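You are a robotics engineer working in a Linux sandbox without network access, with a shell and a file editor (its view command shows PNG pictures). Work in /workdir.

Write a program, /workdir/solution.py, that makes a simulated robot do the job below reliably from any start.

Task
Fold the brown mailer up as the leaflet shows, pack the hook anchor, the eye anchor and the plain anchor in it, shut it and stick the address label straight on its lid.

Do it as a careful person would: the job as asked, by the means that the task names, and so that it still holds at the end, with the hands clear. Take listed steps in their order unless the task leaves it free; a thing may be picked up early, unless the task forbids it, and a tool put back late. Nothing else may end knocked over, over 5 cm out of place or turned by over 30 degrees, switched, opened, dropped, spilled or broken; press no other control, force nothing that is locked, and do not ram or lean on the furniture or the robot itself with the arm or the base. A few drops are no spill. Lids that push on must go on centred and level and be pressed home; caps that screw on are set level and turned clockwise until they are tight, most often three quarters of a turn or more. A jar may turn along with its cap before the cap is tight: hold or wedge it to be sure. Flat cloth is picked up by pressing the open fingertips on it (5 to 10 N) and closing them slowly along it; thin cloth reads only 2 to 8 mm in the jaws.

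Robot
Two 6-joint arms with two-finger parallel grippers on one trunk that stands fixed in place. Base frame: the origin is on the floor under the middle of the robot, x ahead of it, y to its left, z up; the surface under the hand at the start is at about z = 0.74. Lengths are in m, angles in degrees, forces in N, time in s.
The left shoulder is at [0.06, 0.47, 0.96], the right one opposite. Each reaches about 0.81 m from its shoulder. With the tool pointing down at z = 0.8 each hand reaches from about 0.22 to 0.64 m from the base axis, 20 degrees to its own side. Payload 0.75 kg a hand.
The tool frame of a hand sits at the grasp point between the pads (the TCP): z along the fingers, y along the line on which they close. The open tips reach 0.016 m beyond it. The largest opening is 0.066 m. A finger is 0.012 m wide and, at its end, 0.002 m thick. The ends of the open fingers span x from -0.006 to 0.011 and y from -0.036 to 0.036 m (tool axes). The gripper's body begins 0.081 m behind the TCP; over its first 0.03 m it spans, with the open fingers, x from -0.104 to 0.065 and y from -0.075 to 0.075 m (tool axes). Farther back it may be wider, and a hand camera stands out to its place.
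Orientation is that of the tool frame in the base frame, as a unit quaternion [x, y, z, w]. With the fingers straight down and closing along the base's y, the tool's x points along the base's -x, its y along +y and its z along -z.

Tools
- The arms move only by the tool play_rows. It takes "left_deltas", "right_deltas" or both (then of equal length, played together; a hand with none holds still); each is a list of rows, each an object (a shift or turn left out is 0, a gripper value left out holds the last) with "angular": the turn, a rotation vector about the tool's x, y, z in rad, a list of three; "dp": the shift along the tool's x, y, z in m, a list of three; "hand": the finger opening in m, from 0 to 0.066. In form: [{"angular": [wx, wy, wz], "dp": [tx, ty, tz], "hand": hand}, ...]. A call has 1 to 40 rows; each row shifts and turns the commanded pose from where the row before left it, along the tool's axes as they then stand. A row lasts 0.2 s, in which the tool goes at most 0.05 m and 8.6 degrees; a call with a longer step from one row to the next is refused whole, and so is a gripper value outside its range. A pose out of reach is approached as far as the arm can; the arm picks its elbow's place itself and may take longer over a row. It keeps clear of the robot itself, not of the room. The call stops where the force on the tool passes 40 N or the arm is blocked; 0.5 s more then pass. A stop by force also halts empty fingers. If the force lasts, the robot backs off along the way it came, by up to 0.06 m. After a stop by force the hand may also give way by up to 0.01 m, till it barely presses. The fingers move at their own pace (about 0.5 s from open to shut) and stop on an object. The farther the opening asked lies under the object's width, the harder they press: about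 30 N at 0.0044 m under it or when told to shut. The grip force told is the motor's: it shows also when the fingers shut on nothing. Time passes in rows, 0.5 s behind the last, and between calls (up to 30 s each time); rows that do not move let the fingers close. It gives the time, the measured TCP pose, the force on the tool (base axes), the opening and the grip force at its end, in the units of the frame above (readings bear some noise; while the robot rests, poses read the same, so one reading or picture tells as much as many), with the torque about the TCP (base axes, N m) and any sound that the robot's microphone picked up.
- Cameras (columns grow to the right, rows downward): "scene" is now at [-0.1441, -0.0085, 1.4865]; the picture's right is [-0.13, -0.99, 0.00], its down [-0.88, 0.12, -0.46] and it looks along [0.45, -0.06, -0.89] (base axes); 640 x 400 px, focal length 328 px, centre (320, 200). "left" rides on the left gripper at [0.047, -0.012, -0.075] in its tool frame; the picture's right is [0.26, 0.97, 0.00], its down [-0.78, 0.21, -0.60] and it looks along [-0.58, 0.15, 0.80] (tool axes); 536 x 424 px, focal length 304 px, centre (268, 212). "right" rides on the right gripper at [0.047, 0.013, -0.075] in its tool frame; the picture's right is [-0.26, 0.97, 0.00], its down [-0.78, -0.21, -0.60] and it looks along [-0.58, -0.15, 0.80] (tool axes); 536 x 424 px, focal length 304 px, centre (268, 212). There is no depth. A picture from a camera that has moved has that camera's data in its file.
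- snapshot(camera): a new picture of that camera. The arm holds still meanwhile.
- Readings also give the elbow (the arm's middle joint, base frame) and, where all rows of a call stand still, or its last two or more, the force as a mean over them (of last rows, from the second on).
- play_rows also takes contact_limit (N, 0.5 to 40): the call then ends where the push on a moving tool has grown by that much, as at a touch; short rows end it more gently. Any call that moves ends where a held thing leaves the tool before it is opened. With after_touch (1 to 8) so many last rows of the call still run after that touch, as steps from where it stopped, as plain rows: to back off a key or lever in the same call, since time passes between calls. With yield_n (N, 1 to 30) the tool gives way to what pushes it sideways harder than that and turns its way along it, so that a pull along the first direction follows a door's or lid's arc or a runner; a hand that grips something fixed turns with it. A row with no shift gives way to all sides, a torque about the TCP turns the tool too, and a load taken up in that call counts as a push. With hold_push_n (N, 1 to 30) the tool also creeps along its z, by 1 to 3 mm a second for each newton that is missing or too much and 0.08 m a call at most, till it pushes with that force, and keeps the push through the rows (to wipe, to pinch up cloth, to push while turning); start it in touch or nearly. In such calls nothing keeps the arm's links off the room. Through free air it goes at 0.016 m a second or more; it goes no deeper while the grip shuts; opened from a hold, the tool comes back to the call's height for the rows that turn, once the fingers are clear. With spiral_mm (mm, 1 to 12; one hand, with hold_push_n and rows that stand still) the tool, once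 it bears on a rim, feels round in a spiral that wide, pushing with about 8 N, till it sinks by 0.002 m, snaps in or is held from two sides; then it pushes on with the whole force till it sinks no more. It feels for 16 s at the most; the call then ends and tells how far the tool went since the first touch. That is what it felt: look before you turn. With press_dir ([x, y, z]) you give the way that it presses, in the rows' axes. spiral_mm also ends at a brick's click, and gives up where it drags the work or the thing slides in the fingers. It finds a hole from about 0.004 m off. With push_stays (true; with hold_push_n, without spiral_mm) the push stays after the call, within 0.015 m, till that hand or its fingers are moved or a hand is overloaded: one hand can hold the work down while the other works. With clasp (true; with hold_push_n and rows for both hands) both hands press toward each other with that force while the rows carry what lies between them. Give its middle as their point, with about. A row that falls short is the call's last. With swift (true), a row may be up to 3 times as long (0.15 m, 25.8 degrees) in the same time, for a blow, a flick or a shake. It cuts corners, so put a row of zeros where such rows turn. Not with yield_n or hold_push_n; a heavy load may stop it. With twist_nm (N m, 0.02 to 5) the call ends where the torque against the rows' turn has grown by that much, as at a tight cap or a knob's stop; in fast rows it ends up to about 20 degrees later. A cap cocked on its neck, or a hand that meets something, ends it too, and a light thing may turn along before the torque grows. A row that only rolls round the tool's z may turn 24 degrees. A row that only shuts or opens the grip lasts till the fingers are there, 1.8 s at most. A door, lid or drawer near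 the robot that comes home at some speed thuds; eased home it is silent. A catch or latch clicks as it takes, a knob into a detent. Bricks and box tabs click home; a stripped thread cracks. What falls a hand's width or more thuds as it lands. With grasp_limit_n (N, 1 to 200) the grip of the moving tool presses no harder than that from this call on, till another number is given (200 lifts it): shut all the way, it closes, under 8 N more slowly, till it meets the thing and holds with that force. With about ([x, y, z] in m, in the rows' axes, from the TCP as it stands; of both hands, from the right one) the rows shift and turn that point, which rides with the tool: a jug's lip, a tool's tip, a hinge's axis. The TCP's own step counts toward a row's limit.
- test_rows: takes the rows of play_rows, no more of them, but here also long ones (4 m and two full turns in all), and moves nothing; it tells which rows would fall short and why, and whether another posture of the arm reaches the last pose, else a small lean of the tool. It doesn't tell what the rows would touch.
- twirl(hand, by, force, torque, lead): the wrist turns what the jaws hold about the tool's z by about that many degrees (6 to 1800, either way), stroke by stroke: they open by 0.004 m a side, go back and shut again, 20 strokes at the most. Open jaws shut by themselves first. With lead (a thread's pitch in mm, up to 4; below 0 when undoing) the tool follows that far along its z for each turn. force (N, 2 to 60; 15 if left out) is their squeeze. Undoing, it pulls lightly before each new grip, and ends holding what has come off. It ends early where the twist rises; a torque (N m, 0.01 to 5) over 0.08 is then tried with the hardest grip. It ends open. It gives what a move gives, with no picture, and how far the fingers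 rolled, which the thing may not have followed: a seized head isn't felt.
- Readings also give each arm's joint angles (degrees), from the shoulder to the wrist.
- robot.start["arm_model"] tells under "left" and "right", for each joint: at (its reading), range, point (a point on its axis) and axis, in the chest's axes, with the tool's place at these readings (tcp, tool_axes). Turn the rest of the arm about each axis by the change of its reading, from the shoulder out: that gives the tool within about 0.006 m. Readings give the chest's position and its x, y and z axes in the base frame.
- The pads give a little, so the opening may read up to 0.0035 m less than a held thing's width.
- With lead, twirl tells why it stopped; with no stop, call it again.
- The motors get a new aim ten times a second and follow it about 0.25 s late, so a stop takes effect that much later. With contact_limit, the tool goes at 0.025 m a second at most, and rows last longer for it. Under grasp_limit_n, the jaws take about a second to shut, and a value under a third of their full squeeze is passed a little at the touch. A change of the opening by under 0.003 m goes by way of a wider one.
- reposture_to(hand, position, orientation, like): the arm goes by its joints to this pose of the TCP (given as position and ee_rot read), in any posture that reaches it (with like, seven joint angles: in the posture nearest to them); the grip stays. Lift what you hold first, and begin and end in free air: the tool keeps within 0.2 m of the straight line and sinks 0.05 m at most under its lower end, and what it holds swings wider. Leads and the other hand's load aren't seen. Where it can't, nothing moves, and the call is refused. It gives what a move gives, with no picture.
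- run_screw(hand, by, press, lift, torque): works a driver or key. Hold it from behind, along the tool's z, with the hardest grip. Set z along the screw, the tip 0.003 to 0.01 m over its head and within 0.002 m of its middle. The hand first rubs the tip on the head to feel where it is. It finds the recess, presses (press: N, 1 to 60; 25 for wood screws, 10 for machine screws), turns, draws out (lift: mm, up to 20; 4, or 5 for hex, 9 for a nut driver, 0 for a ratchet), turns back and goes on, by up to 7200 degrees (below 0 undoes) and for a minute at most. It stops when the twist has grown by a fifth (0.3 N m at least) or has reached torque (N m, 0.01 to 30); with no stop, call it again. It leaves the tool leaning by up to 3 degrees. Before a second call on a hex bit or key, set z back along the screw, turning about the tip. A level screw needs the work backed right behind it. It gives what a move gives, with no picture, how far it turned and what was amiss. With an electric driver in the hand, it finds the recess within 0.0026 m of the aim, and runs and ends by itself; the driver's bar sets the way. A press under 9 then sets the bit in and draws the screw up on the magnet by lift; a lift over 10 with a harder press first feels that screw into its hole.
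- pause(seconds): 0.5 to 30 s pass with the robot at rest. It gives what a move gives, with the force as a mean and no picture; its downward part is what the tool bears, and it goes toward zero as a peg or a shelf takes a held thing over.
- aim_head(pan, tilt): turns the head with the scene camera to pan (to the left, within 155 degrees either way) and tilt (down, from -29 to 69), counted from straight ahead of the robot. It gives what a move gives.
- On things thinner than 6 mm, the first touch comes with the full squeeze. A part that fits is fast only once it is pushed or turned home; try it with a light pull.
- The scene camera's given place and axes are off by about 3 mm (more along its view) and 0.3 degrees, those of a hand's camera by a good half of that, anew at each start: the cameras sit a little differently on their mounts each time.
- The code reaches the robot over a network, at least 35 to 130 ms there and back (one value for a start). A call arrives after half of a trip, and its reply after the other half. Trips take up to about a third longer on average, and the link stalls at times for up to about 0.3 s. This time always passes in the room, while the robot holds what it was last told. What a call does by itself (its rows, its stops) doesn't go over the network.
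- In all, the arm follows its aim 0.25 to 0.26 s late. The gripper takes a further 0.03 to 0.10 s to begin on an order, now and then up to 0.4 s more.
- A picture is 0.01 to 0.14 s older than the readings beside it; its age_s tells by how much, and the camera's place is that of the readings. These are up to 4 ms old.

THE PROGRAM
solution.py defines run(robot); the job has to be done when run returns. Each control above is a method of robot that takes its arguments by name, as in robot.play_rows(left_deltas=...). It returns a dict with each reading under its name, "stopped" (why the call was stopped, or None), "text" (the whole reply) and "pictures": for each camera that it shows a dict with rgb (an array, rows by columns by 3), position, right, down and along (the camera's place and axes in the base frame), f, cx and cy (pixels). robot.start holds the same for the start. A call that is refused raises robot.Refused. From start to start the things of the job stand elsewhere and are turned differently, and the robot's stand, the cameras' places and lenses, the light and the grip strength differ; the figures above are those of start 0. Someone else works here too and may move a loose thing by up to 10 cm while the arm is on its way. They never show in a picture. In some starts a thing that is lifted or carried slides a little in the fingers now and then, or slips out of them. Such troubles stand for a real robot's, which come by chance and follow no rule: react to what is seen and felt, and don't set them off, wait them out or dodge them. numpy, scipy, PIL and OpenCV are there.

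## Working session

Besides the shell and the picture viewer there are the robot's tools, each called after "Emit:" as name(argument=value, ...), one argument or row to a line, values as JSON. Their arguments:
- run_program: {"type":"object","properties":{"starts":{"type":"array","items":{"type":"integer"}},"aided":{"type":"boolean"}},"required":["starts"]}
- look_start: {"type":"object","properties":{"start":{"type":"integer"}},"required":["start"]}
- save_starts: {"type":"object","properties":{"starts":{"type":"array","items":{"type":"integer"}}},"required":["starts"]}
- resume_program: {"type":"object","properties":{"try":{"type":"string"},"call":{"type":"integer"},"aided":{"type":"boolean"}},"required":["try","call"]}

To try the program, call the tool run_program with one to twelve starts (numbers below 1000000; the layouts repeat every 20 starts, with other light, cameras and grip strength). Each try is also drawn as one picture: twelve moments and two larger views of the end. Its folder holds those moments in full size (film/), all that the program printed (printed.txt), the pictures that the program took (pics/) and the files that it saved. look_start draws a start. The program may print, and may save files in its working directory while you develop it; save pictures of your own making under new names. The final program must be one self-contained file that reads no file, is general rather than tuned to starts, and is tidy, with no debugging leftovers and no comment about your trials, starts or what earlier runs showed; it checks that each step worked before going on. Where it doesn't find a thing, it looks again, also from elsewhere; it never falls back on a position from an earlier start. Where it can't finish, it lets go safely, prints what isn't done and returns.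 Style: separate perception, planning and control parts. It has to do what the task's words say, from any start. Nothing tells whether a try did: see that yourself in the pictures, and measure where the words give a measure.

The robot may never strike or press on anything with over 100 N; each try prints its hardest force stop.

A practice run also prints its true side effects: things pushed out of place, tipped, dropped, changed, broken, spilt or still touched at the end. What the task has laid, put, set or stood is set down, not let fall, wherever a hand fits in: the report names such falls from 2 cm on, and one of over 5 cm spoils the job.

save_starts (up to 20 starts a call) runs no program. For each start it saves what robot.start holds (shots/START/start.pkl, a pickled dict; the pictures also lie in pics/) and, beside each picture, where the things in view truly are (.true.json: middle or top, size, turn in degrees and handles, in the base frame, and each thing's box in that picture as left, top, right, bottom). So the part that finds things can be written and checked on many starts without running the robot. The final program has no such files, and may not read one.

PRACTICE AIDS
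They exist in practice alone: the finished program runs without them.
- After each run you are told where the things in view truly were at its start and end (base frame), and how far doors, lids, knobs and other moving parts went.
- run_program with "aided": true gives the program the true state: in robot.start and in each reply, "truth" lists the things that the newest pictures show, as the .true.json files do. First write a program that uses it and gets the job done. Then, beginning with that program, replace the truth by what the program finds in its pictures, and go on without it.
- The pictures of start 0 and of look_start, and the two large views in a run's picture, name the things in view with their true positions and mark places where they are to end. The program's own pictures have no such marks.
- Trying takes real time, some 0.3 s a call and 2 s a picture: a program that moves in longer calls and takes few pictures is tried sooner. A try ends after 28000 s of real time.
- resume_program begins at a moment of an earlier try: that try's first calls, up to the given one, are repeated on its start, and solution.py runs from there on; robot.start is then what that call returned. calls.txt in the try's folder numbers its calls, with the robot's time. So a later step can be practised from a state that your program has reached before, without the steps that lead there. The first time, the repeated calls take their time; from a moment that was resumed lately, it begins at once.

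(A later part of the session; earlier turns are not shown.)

```bash
cd /workdir; cat src/b_things.py; sed -n '1,/^def plan_steady/p' src/c_plan.py;  sed -n '/^def plan_peel/,/^def stations/p' src/c_plan.py
```

```text
# ======================================================================================
# Perception: the tray, the anchors and the label
# ======================================================================================

class Colours:
    """How much each pixel looks like one material or another, with the wood as reference."""

    def __init__(self, view):
        warmth, green, light = view.against_wood()
        not_blue = 1 - ramp(-warmth, 1.1, 1.3)
        neutral = ramp(-warmth, 0.15, 0.35) * not_blue
        self.orange = ramp(warmth, 0.25, 0.45) * ramp(-green, 0.02, 0.07)
        self.brass = ramp(green, -0.09, 0.1) * ramp(warmth, -0.3, -0.1) * ramp(light, -1.8, -1.4)
        tinge = 0.25 * cv2.GaussianBlur(self.orange, (0, 0), 3)     # the tray's, on thin things in it
        self.silver = ramp(tinge - warmth, 0.15, 0.35) * not_blue * ramp(light, -0.85, -0.55)
        glare = ramp(view.rgb[..., 2], 215, 245)
        self.white = np.maximum(neutral * ramp(light, -0.15, 0.15), glare)
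        self.dark = neutral * ramp(-light, 0.05, 0.25)


def block(x, y, x0, x1, half):
    return (x > x0) & (x < x1) & (np.abs(y) < half)


def bolt(x, y):
    """An anchor without ring, about the point where it is gripped; its head lies along x."""
    return block(x, y, -GRIP, 34, 7) | block(x, y, 34, 45, 10) | block(x, y, 45, 55, 5)


def ringed_bolt(x, y):
    return bolt(x, y) | (np.abs(np.hypot(x - 72, y) - 14.5) < 4)


def label(x, y):
    """The label about its middle; its free end on the feeder lies along -x."""
    return block(x, y, -40, 40, 27.5)


def feeder_top(x, y):
    return block(x, y, -16, 102, 60)


# `contrast` is how clearly an anchor's metal shows, `lead` how far its grip lies ahead of
# where its shape seems to be, and `cradled` how it lies in the tray, from the rim's level.
Anchor = namedtuple('Anchor', 'name metal contrast shape lead length cradled')
TIP_UP = Pose(3.5 * Z, turn(V, 8))
ANCHORS = (Anchor('hook', 'brass', 0.5, ringed_bolt, 3, 116, TIP_UP),
           Anchor('eye', 'silver', 1, ringed_bolt, 0, 116, TIP_UP),
           Anchor('plain', 'silver', 1, bolt, 0, 80, WORLD))
GRIP = 26.0                 # from an anchor's tip to its grip, between the cradle's posts
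ANCHOR_WIDTH = 11, 14.3     # what the jaws read on an anchor; with a post they read more
ANCHOR_THINNEST = 6         # what they read at least while they still hold any part of it
FEEDER_TOP, TRAY_RIM = 75.0, 16.0


def pattern(shape, step, ground=None):
    """Weights on a grid: 1 in all on a shape, -1 in all on its ground or else around it."""
    cells = np.arange(-round(120 / step), round(120 / step) + 1) * step
    x, y = np.meshgrid(cells, cells, indexing='ij')
    on = shape(x, y)
    distance = ndimage.distance_transform_edt(~on) * step
    off = ground(x, y) & ~on if ground else (distance > 0) & (distance < 7)
    weights = on / on.sum() - off / off.sum()
    rows, columns = (np.flatnonzero(weights.any(axis)) for axis in (1, 0))
    return (weights[rows[0]:rows[-1] + 1, columns[0]:columns[-1] + 1].astype(np.float32),
            cells[[rows[0], columns[0]]])


def match(view, evidence, weights, around, reach, turns, step):
    """The best fit of a pattern in the plane of `around`, and its score."""
    weights, corner = weights
    slack, best = int(reach / step), (-np.inf, around)
    cells = [corner[k] + step * np.arange(-slack, weights.shape[k] + slack) for k in (0, 1)]
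    grid = np.stack(np.meshgrid(*cells, [0], indexing='ij'), -1)[:, :, 0]
    for angle in turns:
        frame = around @ planar(0, 0, angle)
        image = view.sample(evidence, view.project(frame(grid)), 0)
        _, score, _, (j, i) = cv2.minMaxLoc(cv2.matchTemplate(image, weights, cv2.TM_CCORR))
        if score > best[0]:
            best = score, Pose(frame(step * vec(i - slack, j - slack, 0)), frame.R)
    return best


def spot(view, evidence, shape, around, reach, spin, ground=None):
    """Finds a flat shape within `reach` mm and `spin` degrees of a pose: (score, pose)."""
    _, rough = match(view, evidence, pattern(shape, 3, ground), around, reach,
                     np.arange(-spin, spin + 1, 6), 3)
    return match(view, evidence, pattern(shape, 0.75, ground), rough, 5, np.arange(-6, 6.1, 0.75), 0.75)


def find_tray(view):
    """The block that the tray takes up."""
    orange = cv2.morphologyEx((Colours(view).orange > 0.5).astype(np.uint8), cv2.MORPH_CLOSE,
                              np.ones((5, 5)))
    outlines, _ = cv2.findContours(orange, cv2.RETR_EXTERNAL, cv2.CHAIN_APPROX_SIMPLE)
    if not outlines:
        return None
    corners = view.cast(max(outlines, key=cv2.contourArea)[:, 0], TABLE + 12)[:, :2]
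    middle, size, yaw = cv2.minAreaRect(corners.astype(np.float32))
    if min(size) < 140 or max(size) > 280:
        return None
    return Block(on_table(*middle, yaw), vec(*size) / 2, TRAY_RIM)


def find_feeder(view):
    """The pose of the label on its feeder, which faces the robot."""
    colours = Colours(view)
    score, pose = spot(view, colours.white - colours.dark, label, on_table(420, 0, 0, FEEDER_TOP),
                       450, 84, feeder_top)
    return pose if score > 1.2 else None


def find_anchor(view, anchor, around, reach, shun=()):
    """How sure an anchor is, and its pose: on the level of `around`, not in a shunned block."""
    evidence = getattr(Colours(view), anchor.metal)
    width = int(42 * view.f / np.linalg.norm(around.p - view.pose.p))
    evidence = cv2.morphologyEx(evidence, cv2.MORPH_TOPHAT, np.ones((width, width)))
    points = view.plane(around.p[2])
    allowed = np.linalg.norm(points - around.p, axis=2) < reach + 92
    for place in shun:
        allowed &= place.distance(points) > 0
    score, pose = spot(view, evidence * allowed, anchor.shape, around, reach, 180)
    return score / anchor.contrast, spot(view, evidence, bolt, pose, 3, 6)[1] @ planar(anchor.lead, 0)


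def find_label(view, plane, reach, spin):
    """The label's pose in the plane of a pose, and near it; None if it is not there."""
    score, pose = spot(view, Colours(view).white, label, plane, reach, spin)
    return pose if score > 0.45 else None


# ======================================================================================
# Planning: the hands' manoeuvres
# ======================================================================================

# A way point of the fingertips' midpoint; what is left out stays as it was. Speed is in
# mm a row, and force is what the tips are to exert there.
Way = namedtuple('Way', 'p R gap speed force', defaults=(None,) * 5)

# A manoeuvre of one hand, with the sign of its wrist's bend: the ways to where it looks,
# from there close to the work, of the work itself and away from it.
Plan = namedtuple('Plan', 'side wrist hover near work leave', defaults=((),) * 3)

OPEN = 66.0
LET_UP = Way(force=0 * Z)


def still(rows):
    return [Way()] * rows


def backed(pose, distance):
    """Where the fingertips are when drawn back along the fingers."""
    return pose.p - distance * pose.R[:, 2]


def outward(side, tilt, roll, azimuth=0):
    """A hand that leans out to its own side, or by the azimuth toward the robot."""
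    away = cos(azimuth) * side * V - sin(azimuth) * U
    return turn(np.cross(Z, away), tilt) @ turn(Z, side * roll) @ tool(Z, side * U)


def astride(side, tilt, pitch=0):
    """A hand that closes across a side wall, with its housing away from the lid."""
    return turn(V, pitch) @ tool(lean(side * V, tilt), -V)


def plan_park(side):
    """Out of the scene camera's view, in the base frame."""
    return Plan(side, 1, [Way(vec(330, side * 420, 1000), tool(Z, V), OPEN, force=0 * Z)])


def plan_views(side):
    """Looks at the flat blank from three ways, by which the arm's joints are gauged."""
    views = (((-10, 130, 110), (0, 0.25, 1), V), ((10, 120, 70), (0.25, 0.7, 1), side * U),
             ((45, 130, 85), (0, 0.5, 1), V))
    flip = vec(1, side, 1)
    return [Plan(side, 1, [Way(flip * p, tool(flip * back, closing), OPEN)]) for p, back, closing in views]


def plan_inspections(side):
    """Looks at one side of the mailer from several ways."""
    return [Plan(side, 1, [Way(vec(u, side * v, z), outward(side, tilt, 0), OPEN)])
            for u, v, z, tilt in ((0, 175, 140, 20), (20, 200, 220, 30), (-30, 210, 130, 5))]


def plan_hold(side, u, v, tilt, closing=-V, height=CARD, force=18):
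    """Holds the card down with the shut fingertips."""
    def above(lift, **more):
        return Way(vec(u, v, height + lift), **more)

    return Plan(side, 1, [above(92, R=tool(lean(side * V, tilt), closing), gap=OPEN)],
                [above(67, gap=0), above(17)], [above(2, speed=5), Way(force=-force * Z)],
                [LET_UP, above(67, speed=20), above(92, gap=OPEN)])


def plan_side_hold(side):
    """The other hand holds the base down while a side is worked on."""
    return {RIGHT: plan_hold(LEFT, -13, 42, 25), LEFT: plan_hold(RIGHT, -13, -35, 20)}[side]


def plan_nip(side, u, edge, angle, closing, tilt):
    """Bends up a flat edge: one fingertip stands on the card, the other presses on its rim."""
    out, heel, start = side * V, vec(u, side * (edge - 61), CARD), -2.6

    def way(bend, span, height=0, **more):
        R = turn(np.cross(out, Z), bend)
        return Way(heel + R @ out * span / 2 + height * Z, R @ tool(lean(-U, tilt), closing), **more)

    return Plan(
        side, 1, [way(start, OPEN, 70, gap=OPEN), way(start, OPEN, 18)], [way(start, OPEN, 8)],
        [way(start, OPEN, 1, speed=3), Way(force=-15 * Z), way(start, 61, gap=52), *still(3),
         *[way(bend, 60.5) for bend in steps(start, angle, 3)], *still(20)],
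        [Way(gap=OPEN), Way(), LET_UP, way(angle, 70, 22, speed=8), way(angle / 2, 62, 75)])


def plan_ear_nip(end):
    return plan_nip(RIGHT, EAR_U * end, 148, 28, V, 10 if end == BACK else 0)


def plan_side_nip(side):
    return plan_nip(side, -6, INNER_END, 38, -V, 10)


# A wall's angle, its ear's, and the slant of the hand on the ear, while the wall is raised.
WALL_STATIONS = {
    FRONT: [(15, 45, 15), (30, 44, 25), (50, 32, 35), (70, 20, 45), (90, -4, 55), (110, -20, 55),
            (130, -28, 55), (156, -28, 55)],
    BACK: [(20, 42, 35), (35, 30, 35), (50, 18, 35), (70, 5, 35), (90, 0, 35), (110, -5, 35),
           (130, -15, 35), (145, -23, 35), (161, -33, 35)]}
WALL_PUSH = {FRONT: 0, BACK: 5}     # what it takes to swing a wall all the way over
WALL_WAIT = {FRONT: 6, BACK: 20}    # seconds for which it is held there
EAR_U, EAR_DEPTH = 80, 23           # where an ear is pinched: along it, and from its crease


def ear_grip(end, wall, ear, slant):
    place = folded(('ear', end, RIGHT), {WALLS[end]: wall, ('ear', end, RIGHT): ear})
    return place @ Pose(vec(end * EAR_U, -EAR_V - EAR_DEPTH, CARD / 2),
                        tool(end * sin(slant) * U - cos(slant) * V, Z))


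def plan_ear_scoop(end, bend=12):
    """Slips a finger under a wall's bent-up right ear, lifts the ear and pinches it."""
    first, gap, low = WALL_STATIONS[end][0], 36, 26 * sin(min(bend, 15))
    R = ear_grip(end, first[0] + (5 if end == BACK else 0), 45, first[2]).R

    def way(angle, radius, height=0, **more):
        finger = turn(-U, angle) @ vec(0, -radius, height) + vec(end * EAR_U, -EAR_V, CARD / 2)
        return Way(finger + R[:, 1] * gap / 2, R, **more)

    return Plan(
        RIGHT, -end, [way(0, 65, 90, gap=gap), way(0, 65, 16)], [way(0, 65, low + 2)],
        [way(0, 62, low, speed=3), way(0, 48, low, speed=3),
         *[way(*station, -1.5, speed=6) for station in ((15, 45), (30, 38), (45, EAR_DEPTH + 1))],
         Way(ear_grip(end, 0, 48, 0).p, gap=4, speed=4), Way(*ear_grip(end, *first), 0, 4), *still(2)])


def plan_ear_pinch(end, wall, ear):
    """Pinches the right ear of a wall that is already part of the way up."""
    grip = ear_grip(end, wall, ear, np.interp(wall, (45, 70), (70, 45)))
    return Plan(RIGHT, -end, [Way(backed(grip, 60) + 30 * Z, grip.R, OPEN), Way(backed(grip, 55))],
                [Way(backed(grip, 35), gap=36)], [Way(grip.p, speed=8), Way(gap=0), *still(2)])


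def plan_wall(end, start=15):
    """Swings a wall by its pinched ear so far over that it springs back to upright."""
    slant = WALL_STATIONS[end][-1][2]
    push = WALL_PUSH[end] * turn(V, -end * 150) @ Z
    ways = [Way(*ear_grip(end, *station), speed=4, force=push * (station[0] > 120))
            for station in WALL_STATIONS[end] if station[0] > min(start + 10, 80)]
    back = [Way(*ear_grip(end, wall, ear, slant), speed=6) for wall, ear in ((130, -20), (110, -10), (90, 0))]
    return Plan(RIGHT, -end, [ways[0]._replace(gap=0)], ways[:2], ways[2:],
                [LET_UP, Way(gap=14), Way(), *back, Way(gap=30), Way(), Way(backed(back[-1], 50), speed=10)])


def plan_ear(end, side):
    """Sweeps an ear into the box with the shut fingers, far enough for it to stay across."""
    angles = (-15, 30, 60, 90, 125, 150)
    table = {FRONT: ((5, 0, -5, -10, -10, -10), (40, 40, 40, 38, 35, 35), (24, 13, 6, 5, 6, 6)),
             BACK: ((0, 0, 10, 10, 20, 25), (45, 45, 45, 45, 50, 50), (22, 11, 7, 5, 3, 4))}[end]

    def way(angle, speed):
        azimuth, tilt, behind = (np.interp(angle, angles, row) for row in table)
        swung = turn(Z, side * end * angle) @ vec(end * behind, side * 44, 16)
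        return Way(vec(end * WALL_U, side * EAR_V, 0) + swung, outward(side, tilt, -60, azimuth),
                   speed=speed)

    start, out = way(-18, 9), side * V
    back = [way(angle, 15) for angle in (125, 100, 75, 60)]
    return Plan(
        side, -1, [Way(start.p + 30 * out + 80 * Z, start.R, 0), Way(start.p + 30 * out + 25 * Z)],
        [Way(start.p + 12 * out + 8 * Z), Way(start.p)],
        [way(angle, 9) for angle in (0, 15, 30, 45, 60, 75, 90, 108, 125, 138, 150)],
        back + [Way(back[-1].p + 35 * out + 40 * Z), *plan_ear_view(side).hover])


def plan_ear_view(side):
    return Plan(side, -1, [Way(vec(0, side * 190, 90), outward(side, 43, -60), OPEN)])


def plan_erect(side):
    """Pushes both walls upright from behind, so that their ears sink below the side's top."""
    def way(u, v, z, speed=None):
        return Way(vec(u, side * v, z), speed=speed)

    return Plan(
        side, -1, [Way(vec(-85, side * 170, 110), outward(side, 45, -60), 0)], [],
        [way(-88, 125, 65), way(-85, 86, 40, 15), way(-62, 86, 40, 4), Way(), way(-78, 90, 42, 8),
         way(-80, 165, 90), way(0, 195, 125), way(135, 175, 115), way(125, 118, 110),
         way(56, 118, 112, 8), Way(), way(90, 125, 112, 8), way(90, 190, 120)])


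GRIP_U = -8             # where along a side wall it is handled


def finger_way(side, v, z, R, gap, speed=None, inner=False):
    """The way that puts the outer, or the inner, fingertip at a place across a side."""
    return Way(vec(GRIP_U, side * v, z) + (-1 if inner else 1) * side * R[:, 1] * gap / 2, R, gap, speed)


def plan_side_scoop(side):
    """Slips a finger under a side's bent-up end and stands the whole side up."""
    R = astride(side, 33)

    def way(angle, radius, speed):
        return finger_way(side, SIDE_V + radius * cos(angle) + 1.5 * sin(angle),
                          1.5 + radius * sin(angle) - 1.5 * cos(angle), R, OPEN, speed)

    return Plan(
        side, -1, [finger_way(side, 230, z, R, OPEN) for z in (70, 25)],
        [finger_way(side, 228, 4, R, OPEN, 10)],
        [finger_way(side, 208, 4, R, OPEN, 4), way(8, 108, 6), way(15, 108, 6),
         *[way(angle, 106, 10) for angle in (25, 35, 45, 55, 65, 75, 83, 90)], *still(20)],
        [way(75, 106, 15), way(60, 106, 15), way(45, 106, 15), way(42, 135, 15)])


def plan_side_roll(side, outer=39, top=0, inner=15):
    """Rolls a side, which stands at these angles, over the ears and down inside."""
    def way(v, z, tilt, gap, speed=6):
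        R = outward(side, tilt, np.interp(v, (110, 190), (-90, -70)))
        return finger_way(side, v, z, R, gap, speed, inner=True)

    def behind(angle):
        """A finger behind the inner panel, or behind the outer one if the side is curled."""
        places = fold({('outer', side): angle, ('top', side): top, ('inner', side): inner})
        if top + inner > 60:
            _, v, z = places['outer', side](vec(0, side * (SIDE_V + 44), -1))
            return finger_way(side, side * v, z, outward(side, 36, -58), OPEN, 8)
        _, v, z = places['inner', side](vec(0, side * (INNER_V + 38), -4))
        return way(side * v, z, 25, 52, 10)

    # The inner fingertip's place, the hand's tilt and the gap, by how far the side is curled.
    curling = {20: (83, 98, 25, 52), 45: (68, 88, 25, 52), 60: (58, 76, 25, 54), 90: (50, 62, 25, 57),
               110: (51, 45, 21, 54), 135: (55, 28, 16, 50), 145: (62, 19, 12, 43), 160: (76, 22, 8, 28),
               175: (89, 30, 5, 12)}
    start = behind(outer - 12)
    return Plan(
        side, 1, [way(190, 140, 15, OPEN, 20), way(200, 110, 20, OPEN, 20)],
        [start._replace(p=start.p + 40 * Z + 28 * side * V, speed=20), start],
        [*map(behind, steps(outer - 12, 90, 12)),
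         *[way(*station) for curl, station in curling.items() if curl > min(top + inner, 80)],
         Way(vec(GRIP_U, side * 95, 30), astride(side, 5), 0), *still(2)],
        [way(76, 35, 8, 34)._replace(force=0 * Z), way(48, 50, 21, OPEN, 10), way(45, 95, 25, OPEN, 10),
         *plan_inspections(side)[0].hover])


def plan_side_lock(side, force):
    """Pinches a rolled side and rocks the hand, which wipes the tabs down into their slots."""
    return Plan(
        side, 1, [Way(vec(GRIP_U, side * 95, 33), astride(side, 6), 13, 6)], [],
        [Way(gap=0), *still(3), Way(force=-force * Z), Way(R=astride(side, 0)), Way(R=astride(side, -7)),
         Way()],
        [Way(gap=14, force=0 * Z), Way(R=astride(side, 0), gap=26),
         Way(vec(GRIP_U, side * 95, 90), speed=15), *plan_inspections(side)[0].hover])


def plan_seat(side):
    """Presses a rolled side wall down on its top."""
    return Plan(side, 1, [Way(vec(GRIP_U, side * 95, 90), astride(side, 8), OPEN)],
                [Way(vec(GRIP_U, side * 92, 70), astride(side, 5), 3), Way()],
                [Way(vec(GRIP_U, side * 91, 61), speed=4), Way(force=-26 * Z), Way()],
                [LET_UP, Way(vec(GRIP_U, side * 95, 110))])


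def plan_carry(side, path):
    """Pinches a rolled side wall and slides the mailer through poses in its own frame."""
    grip = Pose(vec(GRIP_U, side * 95, 34), astride(side, 0))
    return Plan(side, 1, [Way(grip.p + 56 * Z, grip.R, OPEN)],
                [Way(grip.p + 36 * Z, gap=26), Way(grip.p, speed=15)],
                [Way(gap=0), *still(2), *[Way(*pose @ grip, speed=12) for pose in path], Way()],
                [Way(gap=26), Way(), Way(path[-1](grip.p + 56 * Z), speed=15)])


def plan_drag(side, press, path):
    """Presses on the card at a pose and slides the mailer through poses in its own frame."""
    points = [pose(press.p) for pose in [WORLD, *path]]
    ways = [Way(b, speed=8, force=-7 * Z + 3.5 * at_most(b - a, 1)) for a, b in zip(points, points[1:])]
    return Plan(side, 1, [Way(press.p + 90 * Z, press.R, OPEN)],
                [Way(press.p + 60 * Z, gap=0), Way(press.p + 12 * Z)],
                [Way(press.p, speed=4), Way(force=-7 * Z), *ways, Way(), Way(force=-7 * Z)],
                [LET_UP, Way(points[-1] + 90 * Z, speed=20)])


def plan_pick(R, height, along=0):
    """Grips an anchor, in its own frame, whose axis lies at this height."""
    grip, back = vec(along, 0, max(height - 6, 3.5)), -R[:, 2]
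    return Plan(RIGHT, 1, [Way(vec(30, 0, 100) + 30 * R[:, 0], R, OPEN)],
                [Way(grip + 35 * back, gap=36), Way(grip + 14 * back, speed=10)],
                [Way(gap=36), Way(grip, speed=4), Way(gap=0), *still(2)],
                [Way(grip + 20 * Z, speed=8), Way(grip + 80 * Z)])


# Where each anchor's middle is laid (toward the lid, and toward its head), and how far the
# hand leans from the lid for it.
BERTHS = {'hook': (29, 8, 26), 'eye': (-12, 8, 2), 'plain': (8, -25, 15)}


def plan_put(anchor, closing, head):
    """Lays an anchor in the box, with its head toward the side `head`."""
    u, v, tilt = BERTHS[anchor.name]
    R, p = tool(lean(-U, tilt), closing), vec(u, head * (v + GRIP - anchor.length / 2), 8)
    back = -R[:, 2]
    return Plan(RIGHT, 1, [Way(vec(-25, -260, 90), R), Way(vec(-25, -170, 90)), Way(p + 85 * back),
                           Way(p + 30 * back, speed=15)],
                [Way(p + 10 * back, speed=8)], [Way(p, speed=3), Way()],
                [Way(gap=24), Way(), Way(p + 40 * back, speed=10), Way(p + 95 * back),
                 Way(vec(-25, -170, 100)), Way(vec(-25, -260, 110))])


def plan_put_back(pick):
    """Sets an anchor down again where it was picked."""
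    grip, R = pick.work[1].p, pick.hover[0].R
    return Plan(RIGHT, 1, [Way(grip + 80 * Z, R)], [Way(grip + 20 * Z)], [Way(grip, speed=4), Way()],
                [Way(gap=36), Way(), Way(grip - 60 * R[:, 2], speed=10)])


def plan_peek():
    """Looks down into the open mailer."""
    return Plan(RIGHT, 1, [Way(vec(-25, -170, 150), tool(lean(-U, 10), -V), OPEN), Way(vec(-10, -12, 150))],
                leave=[Way(vec(-25, -200, 150))])


def lid_angles(tilt, wings=0, flap=0):
    """Crease angles with the lid tilted from upright toward shut."""
    back = np.interp(tilt, (-30, -6, 5), (60, 84, 90))
    return {'back': back, 'lid': tilt + 90 - back, 'flap': flap,
            ('wing', LEFT): wings, ('wing', RIGHT): wings}


def plan_wing_bend(side, tilt):
    """Pinches a wing of the lid and bends it in; the two hands take turns at going far."""
    def grip(angle):
        return folded(('wing', side), lid_angles(tilt, angle)) @ Pose(
            vec(LID_U + 72, side * (WING_V + 28), CARD / 2), tool(cos(25) * U + sin(25) * side * V, -side * Z))

    angles = {LEFT: (20, 45, 50, 50, 50, 50, 85, 116, 116, 85, 58),
              RIGHT: (20, 50, 85, 116, 116, 85, 58, 58, 58, 58, 58)}[side]
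    start = grip(0)
    return Plan(side, 1, [Way(backed(start, 60) + 20 * side * V, start.R, OPEN)],
                [Way(backed(start, 40), gap=40), Way(start.p, speed=15)],
                [Way(gap=0), *still(2), Way(force=-6 * Z), *[Way(*grip(a), speed=5) for a in angles]],
                [Way(gap=30, force=0 * Z), Way(), Way(backed(grip(58), 50), speed=15),
                 Way(vec(20, side * 200, 220), outward(side, 30, 0))])


def plan_flap(tilt):
    """Pinches the tuck flap and bends it, but no more than leaves it the spring that holds
    the lid shut."""
    def grip(angle):
        return folded('flap', lid_angles(tilt, 0, angle)) @ Pose(
            vec(FLAP_U + 24, -40, CARD / 2), tool(cos(25) * U - sin(25) * V, Z))

    start = grip(0)
    return Plan(RIGHT, 1, [Way(vec(40, -130, 240), start.R, OPEN), Way(backed(start, 42))],
                [Way(start.p, gap=40, speed=15)],
                [Way(gap=0), *still(2), Way(force=-7 * Z),
                 *[Way(*grip(a), speed=5) for a in steps(0, 108, 15)], *still(20)],
                [*[Way(*grip(a), speed=8) for a in (90, 75, 58)], Way(gap=30, force=0 * Z), Way(),
                 Way(backed(grip(58), 45), speed=15), Way(backed(grip(58), 45) - 150 * V)])


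def plan_wing_squeeze(side, tilt):
    """Squeezes a bent wing flat against the lid, so that it springs back to just past square."""
    def way(angle):
        places = fold(lid_angles(tilt, angle))
        point = places['lid'].inv(places['wing', side](vec(LID_U + 56, side * (WING_V + 34), -1)))
        gap = point[2] + np.interp(angle, (110, 150), (13, 2))
        hand = Pose(point - gap / 2 * Z, tool(cos(62) * U + sin(62) * side * V, -side * Z))
        return Way(*places['lid'] @ hand, gap, 5)

    start = way(55)
    return Plan(side, 1, [Way(vec(40, side * 180, 200), outward(side, 40, 0), OPEN),
                          Way(backed(start, 45), start.R)],
                [Way(backed(start, 15), gap=start.gap, speed=10)],
                [*map(way, (55, 65, 80, 95, 110, 130, 150, 165)), Way(gap=4), *still(15)],
                [*map(way, (150, 130, 110, 90)), Way(backed(way(90), 40), speed=15),
                 Way(vec(20, side * 210, 200), outward(side, 30, 0))])


LID_TOP = 59.5
TUCK = 117          # how far the flap is bent in to pass inside the front wall
CAGE_RADIUS = 36    # how far from its crease a finger leads it


def plan_steady():
def plan_peel():
    """Pinches the label's free end, in the label's frame, and peels it up off the feeder."""
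    return Plan(LEFT, -1, [Way(vec(-44, 0, 90), dipping(33), OPEN), Way(vec(-48, 0, 30))],
                [Way(vec(-43, 0, 16), gap=30, speed=10), Way(vec(-42, 0, 0), speed=8)],
                [Way(vec(-29, 0, 0), speed=5), Way(gap=0), *still(2)],
                [Way(vec(x, 0, z), speed=5) for x, z in ((-30, 12), (-36, 28), (-46, 48), (-60, 70))])


def plan_unpeel():
    """Lays the label back on its feeder."""
    peel = plan_peel()
    return Plan(LEFT, -1, [Way(peel.leave[-1].p + 15 * Z, dipping(33))], peel.leave[::-1], peel.work[:1],
                [Way(gap=30), Way(), Way(vec(-55, 0, 5), speed=5), Way(vec(-60, 0, 70))])


def plan_show():
    """The left hand holds the label over the lid, and the right hand's camera looks at it."""
    return (Plan(LEFT, -1, [Way(SHOWN + vec(0, 170, 15), dipping(32)), Way(SHOWN)]),
            Plan(RIGHT, 1, [Way(vec(35, -55, 175), outward(RIGHT, 12, 0), OPEN)]))


def plan_lay(held):
    """Lays the label on the lid far end first; `held` is how it lies off in the fingers."""
    site = LABEL_SPOT @ held.inv
    R = site.R @ dipping(32)
    path = [site(vec(u, 0, z)) for u, z in ((-14, 110), (-14, 99), (-20, 88), (-24, 77), (-26, 67))]
    end = path[-1] - 4 * R[:, 1]
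    return Plan(LEFT, -1, [Way(path[0] + 12 * Z, R)], [Way(path[0], speed=6)],
                [Way(p, speed=3) for p in path[1:]],
                [Way(end, gap=8), Way(), Way(end - 15 * site.R[:, 0], speed=3),
                 Way(end - 28 * site.R[:, 0] + 8 * Z, speed=3), Way(vec(-45, 60, 140)), Way(vec(-30, 200, 160))])


def dab(u, force):
    return [LET_UP, Way(vec(u, 0, LID_TOP + 6), speed=10), Way(vec(u, 0, LID_TOP), speed=4),
            Way(force=-force * Z), Way()]


def lifted(u):
    return [LET_UP, Way(vec(u, 0, LID_TOP + 7), speed=7)]


def placed(ways, site):
    return [way if way.p is None else way._replace(p=site(way.p)) for way in ways]


def plan_tack():
    """Presses the laid part of the label on, and holds it while the other hand lets go."""
    parts = ([Way(vec(35, -50, 120), outward(RIGHT, 38, 0, -15), 0)], [Way(vec(25, 0, 75), speed=15)],
             dab(25, 8) + lifted(25) + dab(2, 10), lifted(2) + [Way(vec(10, -20, 100))])
    return Plan(RIGHT, 1, *[placed(ways, LABEL_SPOT) for ways in parts])


def plan_smooth(site):
    """Presses the label on all over, from its far end."""
    work = []
    for gap in (10, 38):
        for u in steps(44, -35, 10):
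            work += [Way(gap=gap), *dab(u, 11), *lifted(u)]
    parts = [Way(vec(35, 0, 100), astride(RIGHT, 0), 10)], [Way(vec(35, 0, 70), speed=15)], work
    return Plan(RIGHT, 1, *[placed(ways, site) for ways in parts], [Way(site(vec(-35, 0, 110)))])


# ======================================================================================
# Planning: where on the table the mailer is worked on
# ======================================================================================

JOINT_MARGIN = vec(3, 4, 18, 7, 6, 7)


def stations(plan):
```

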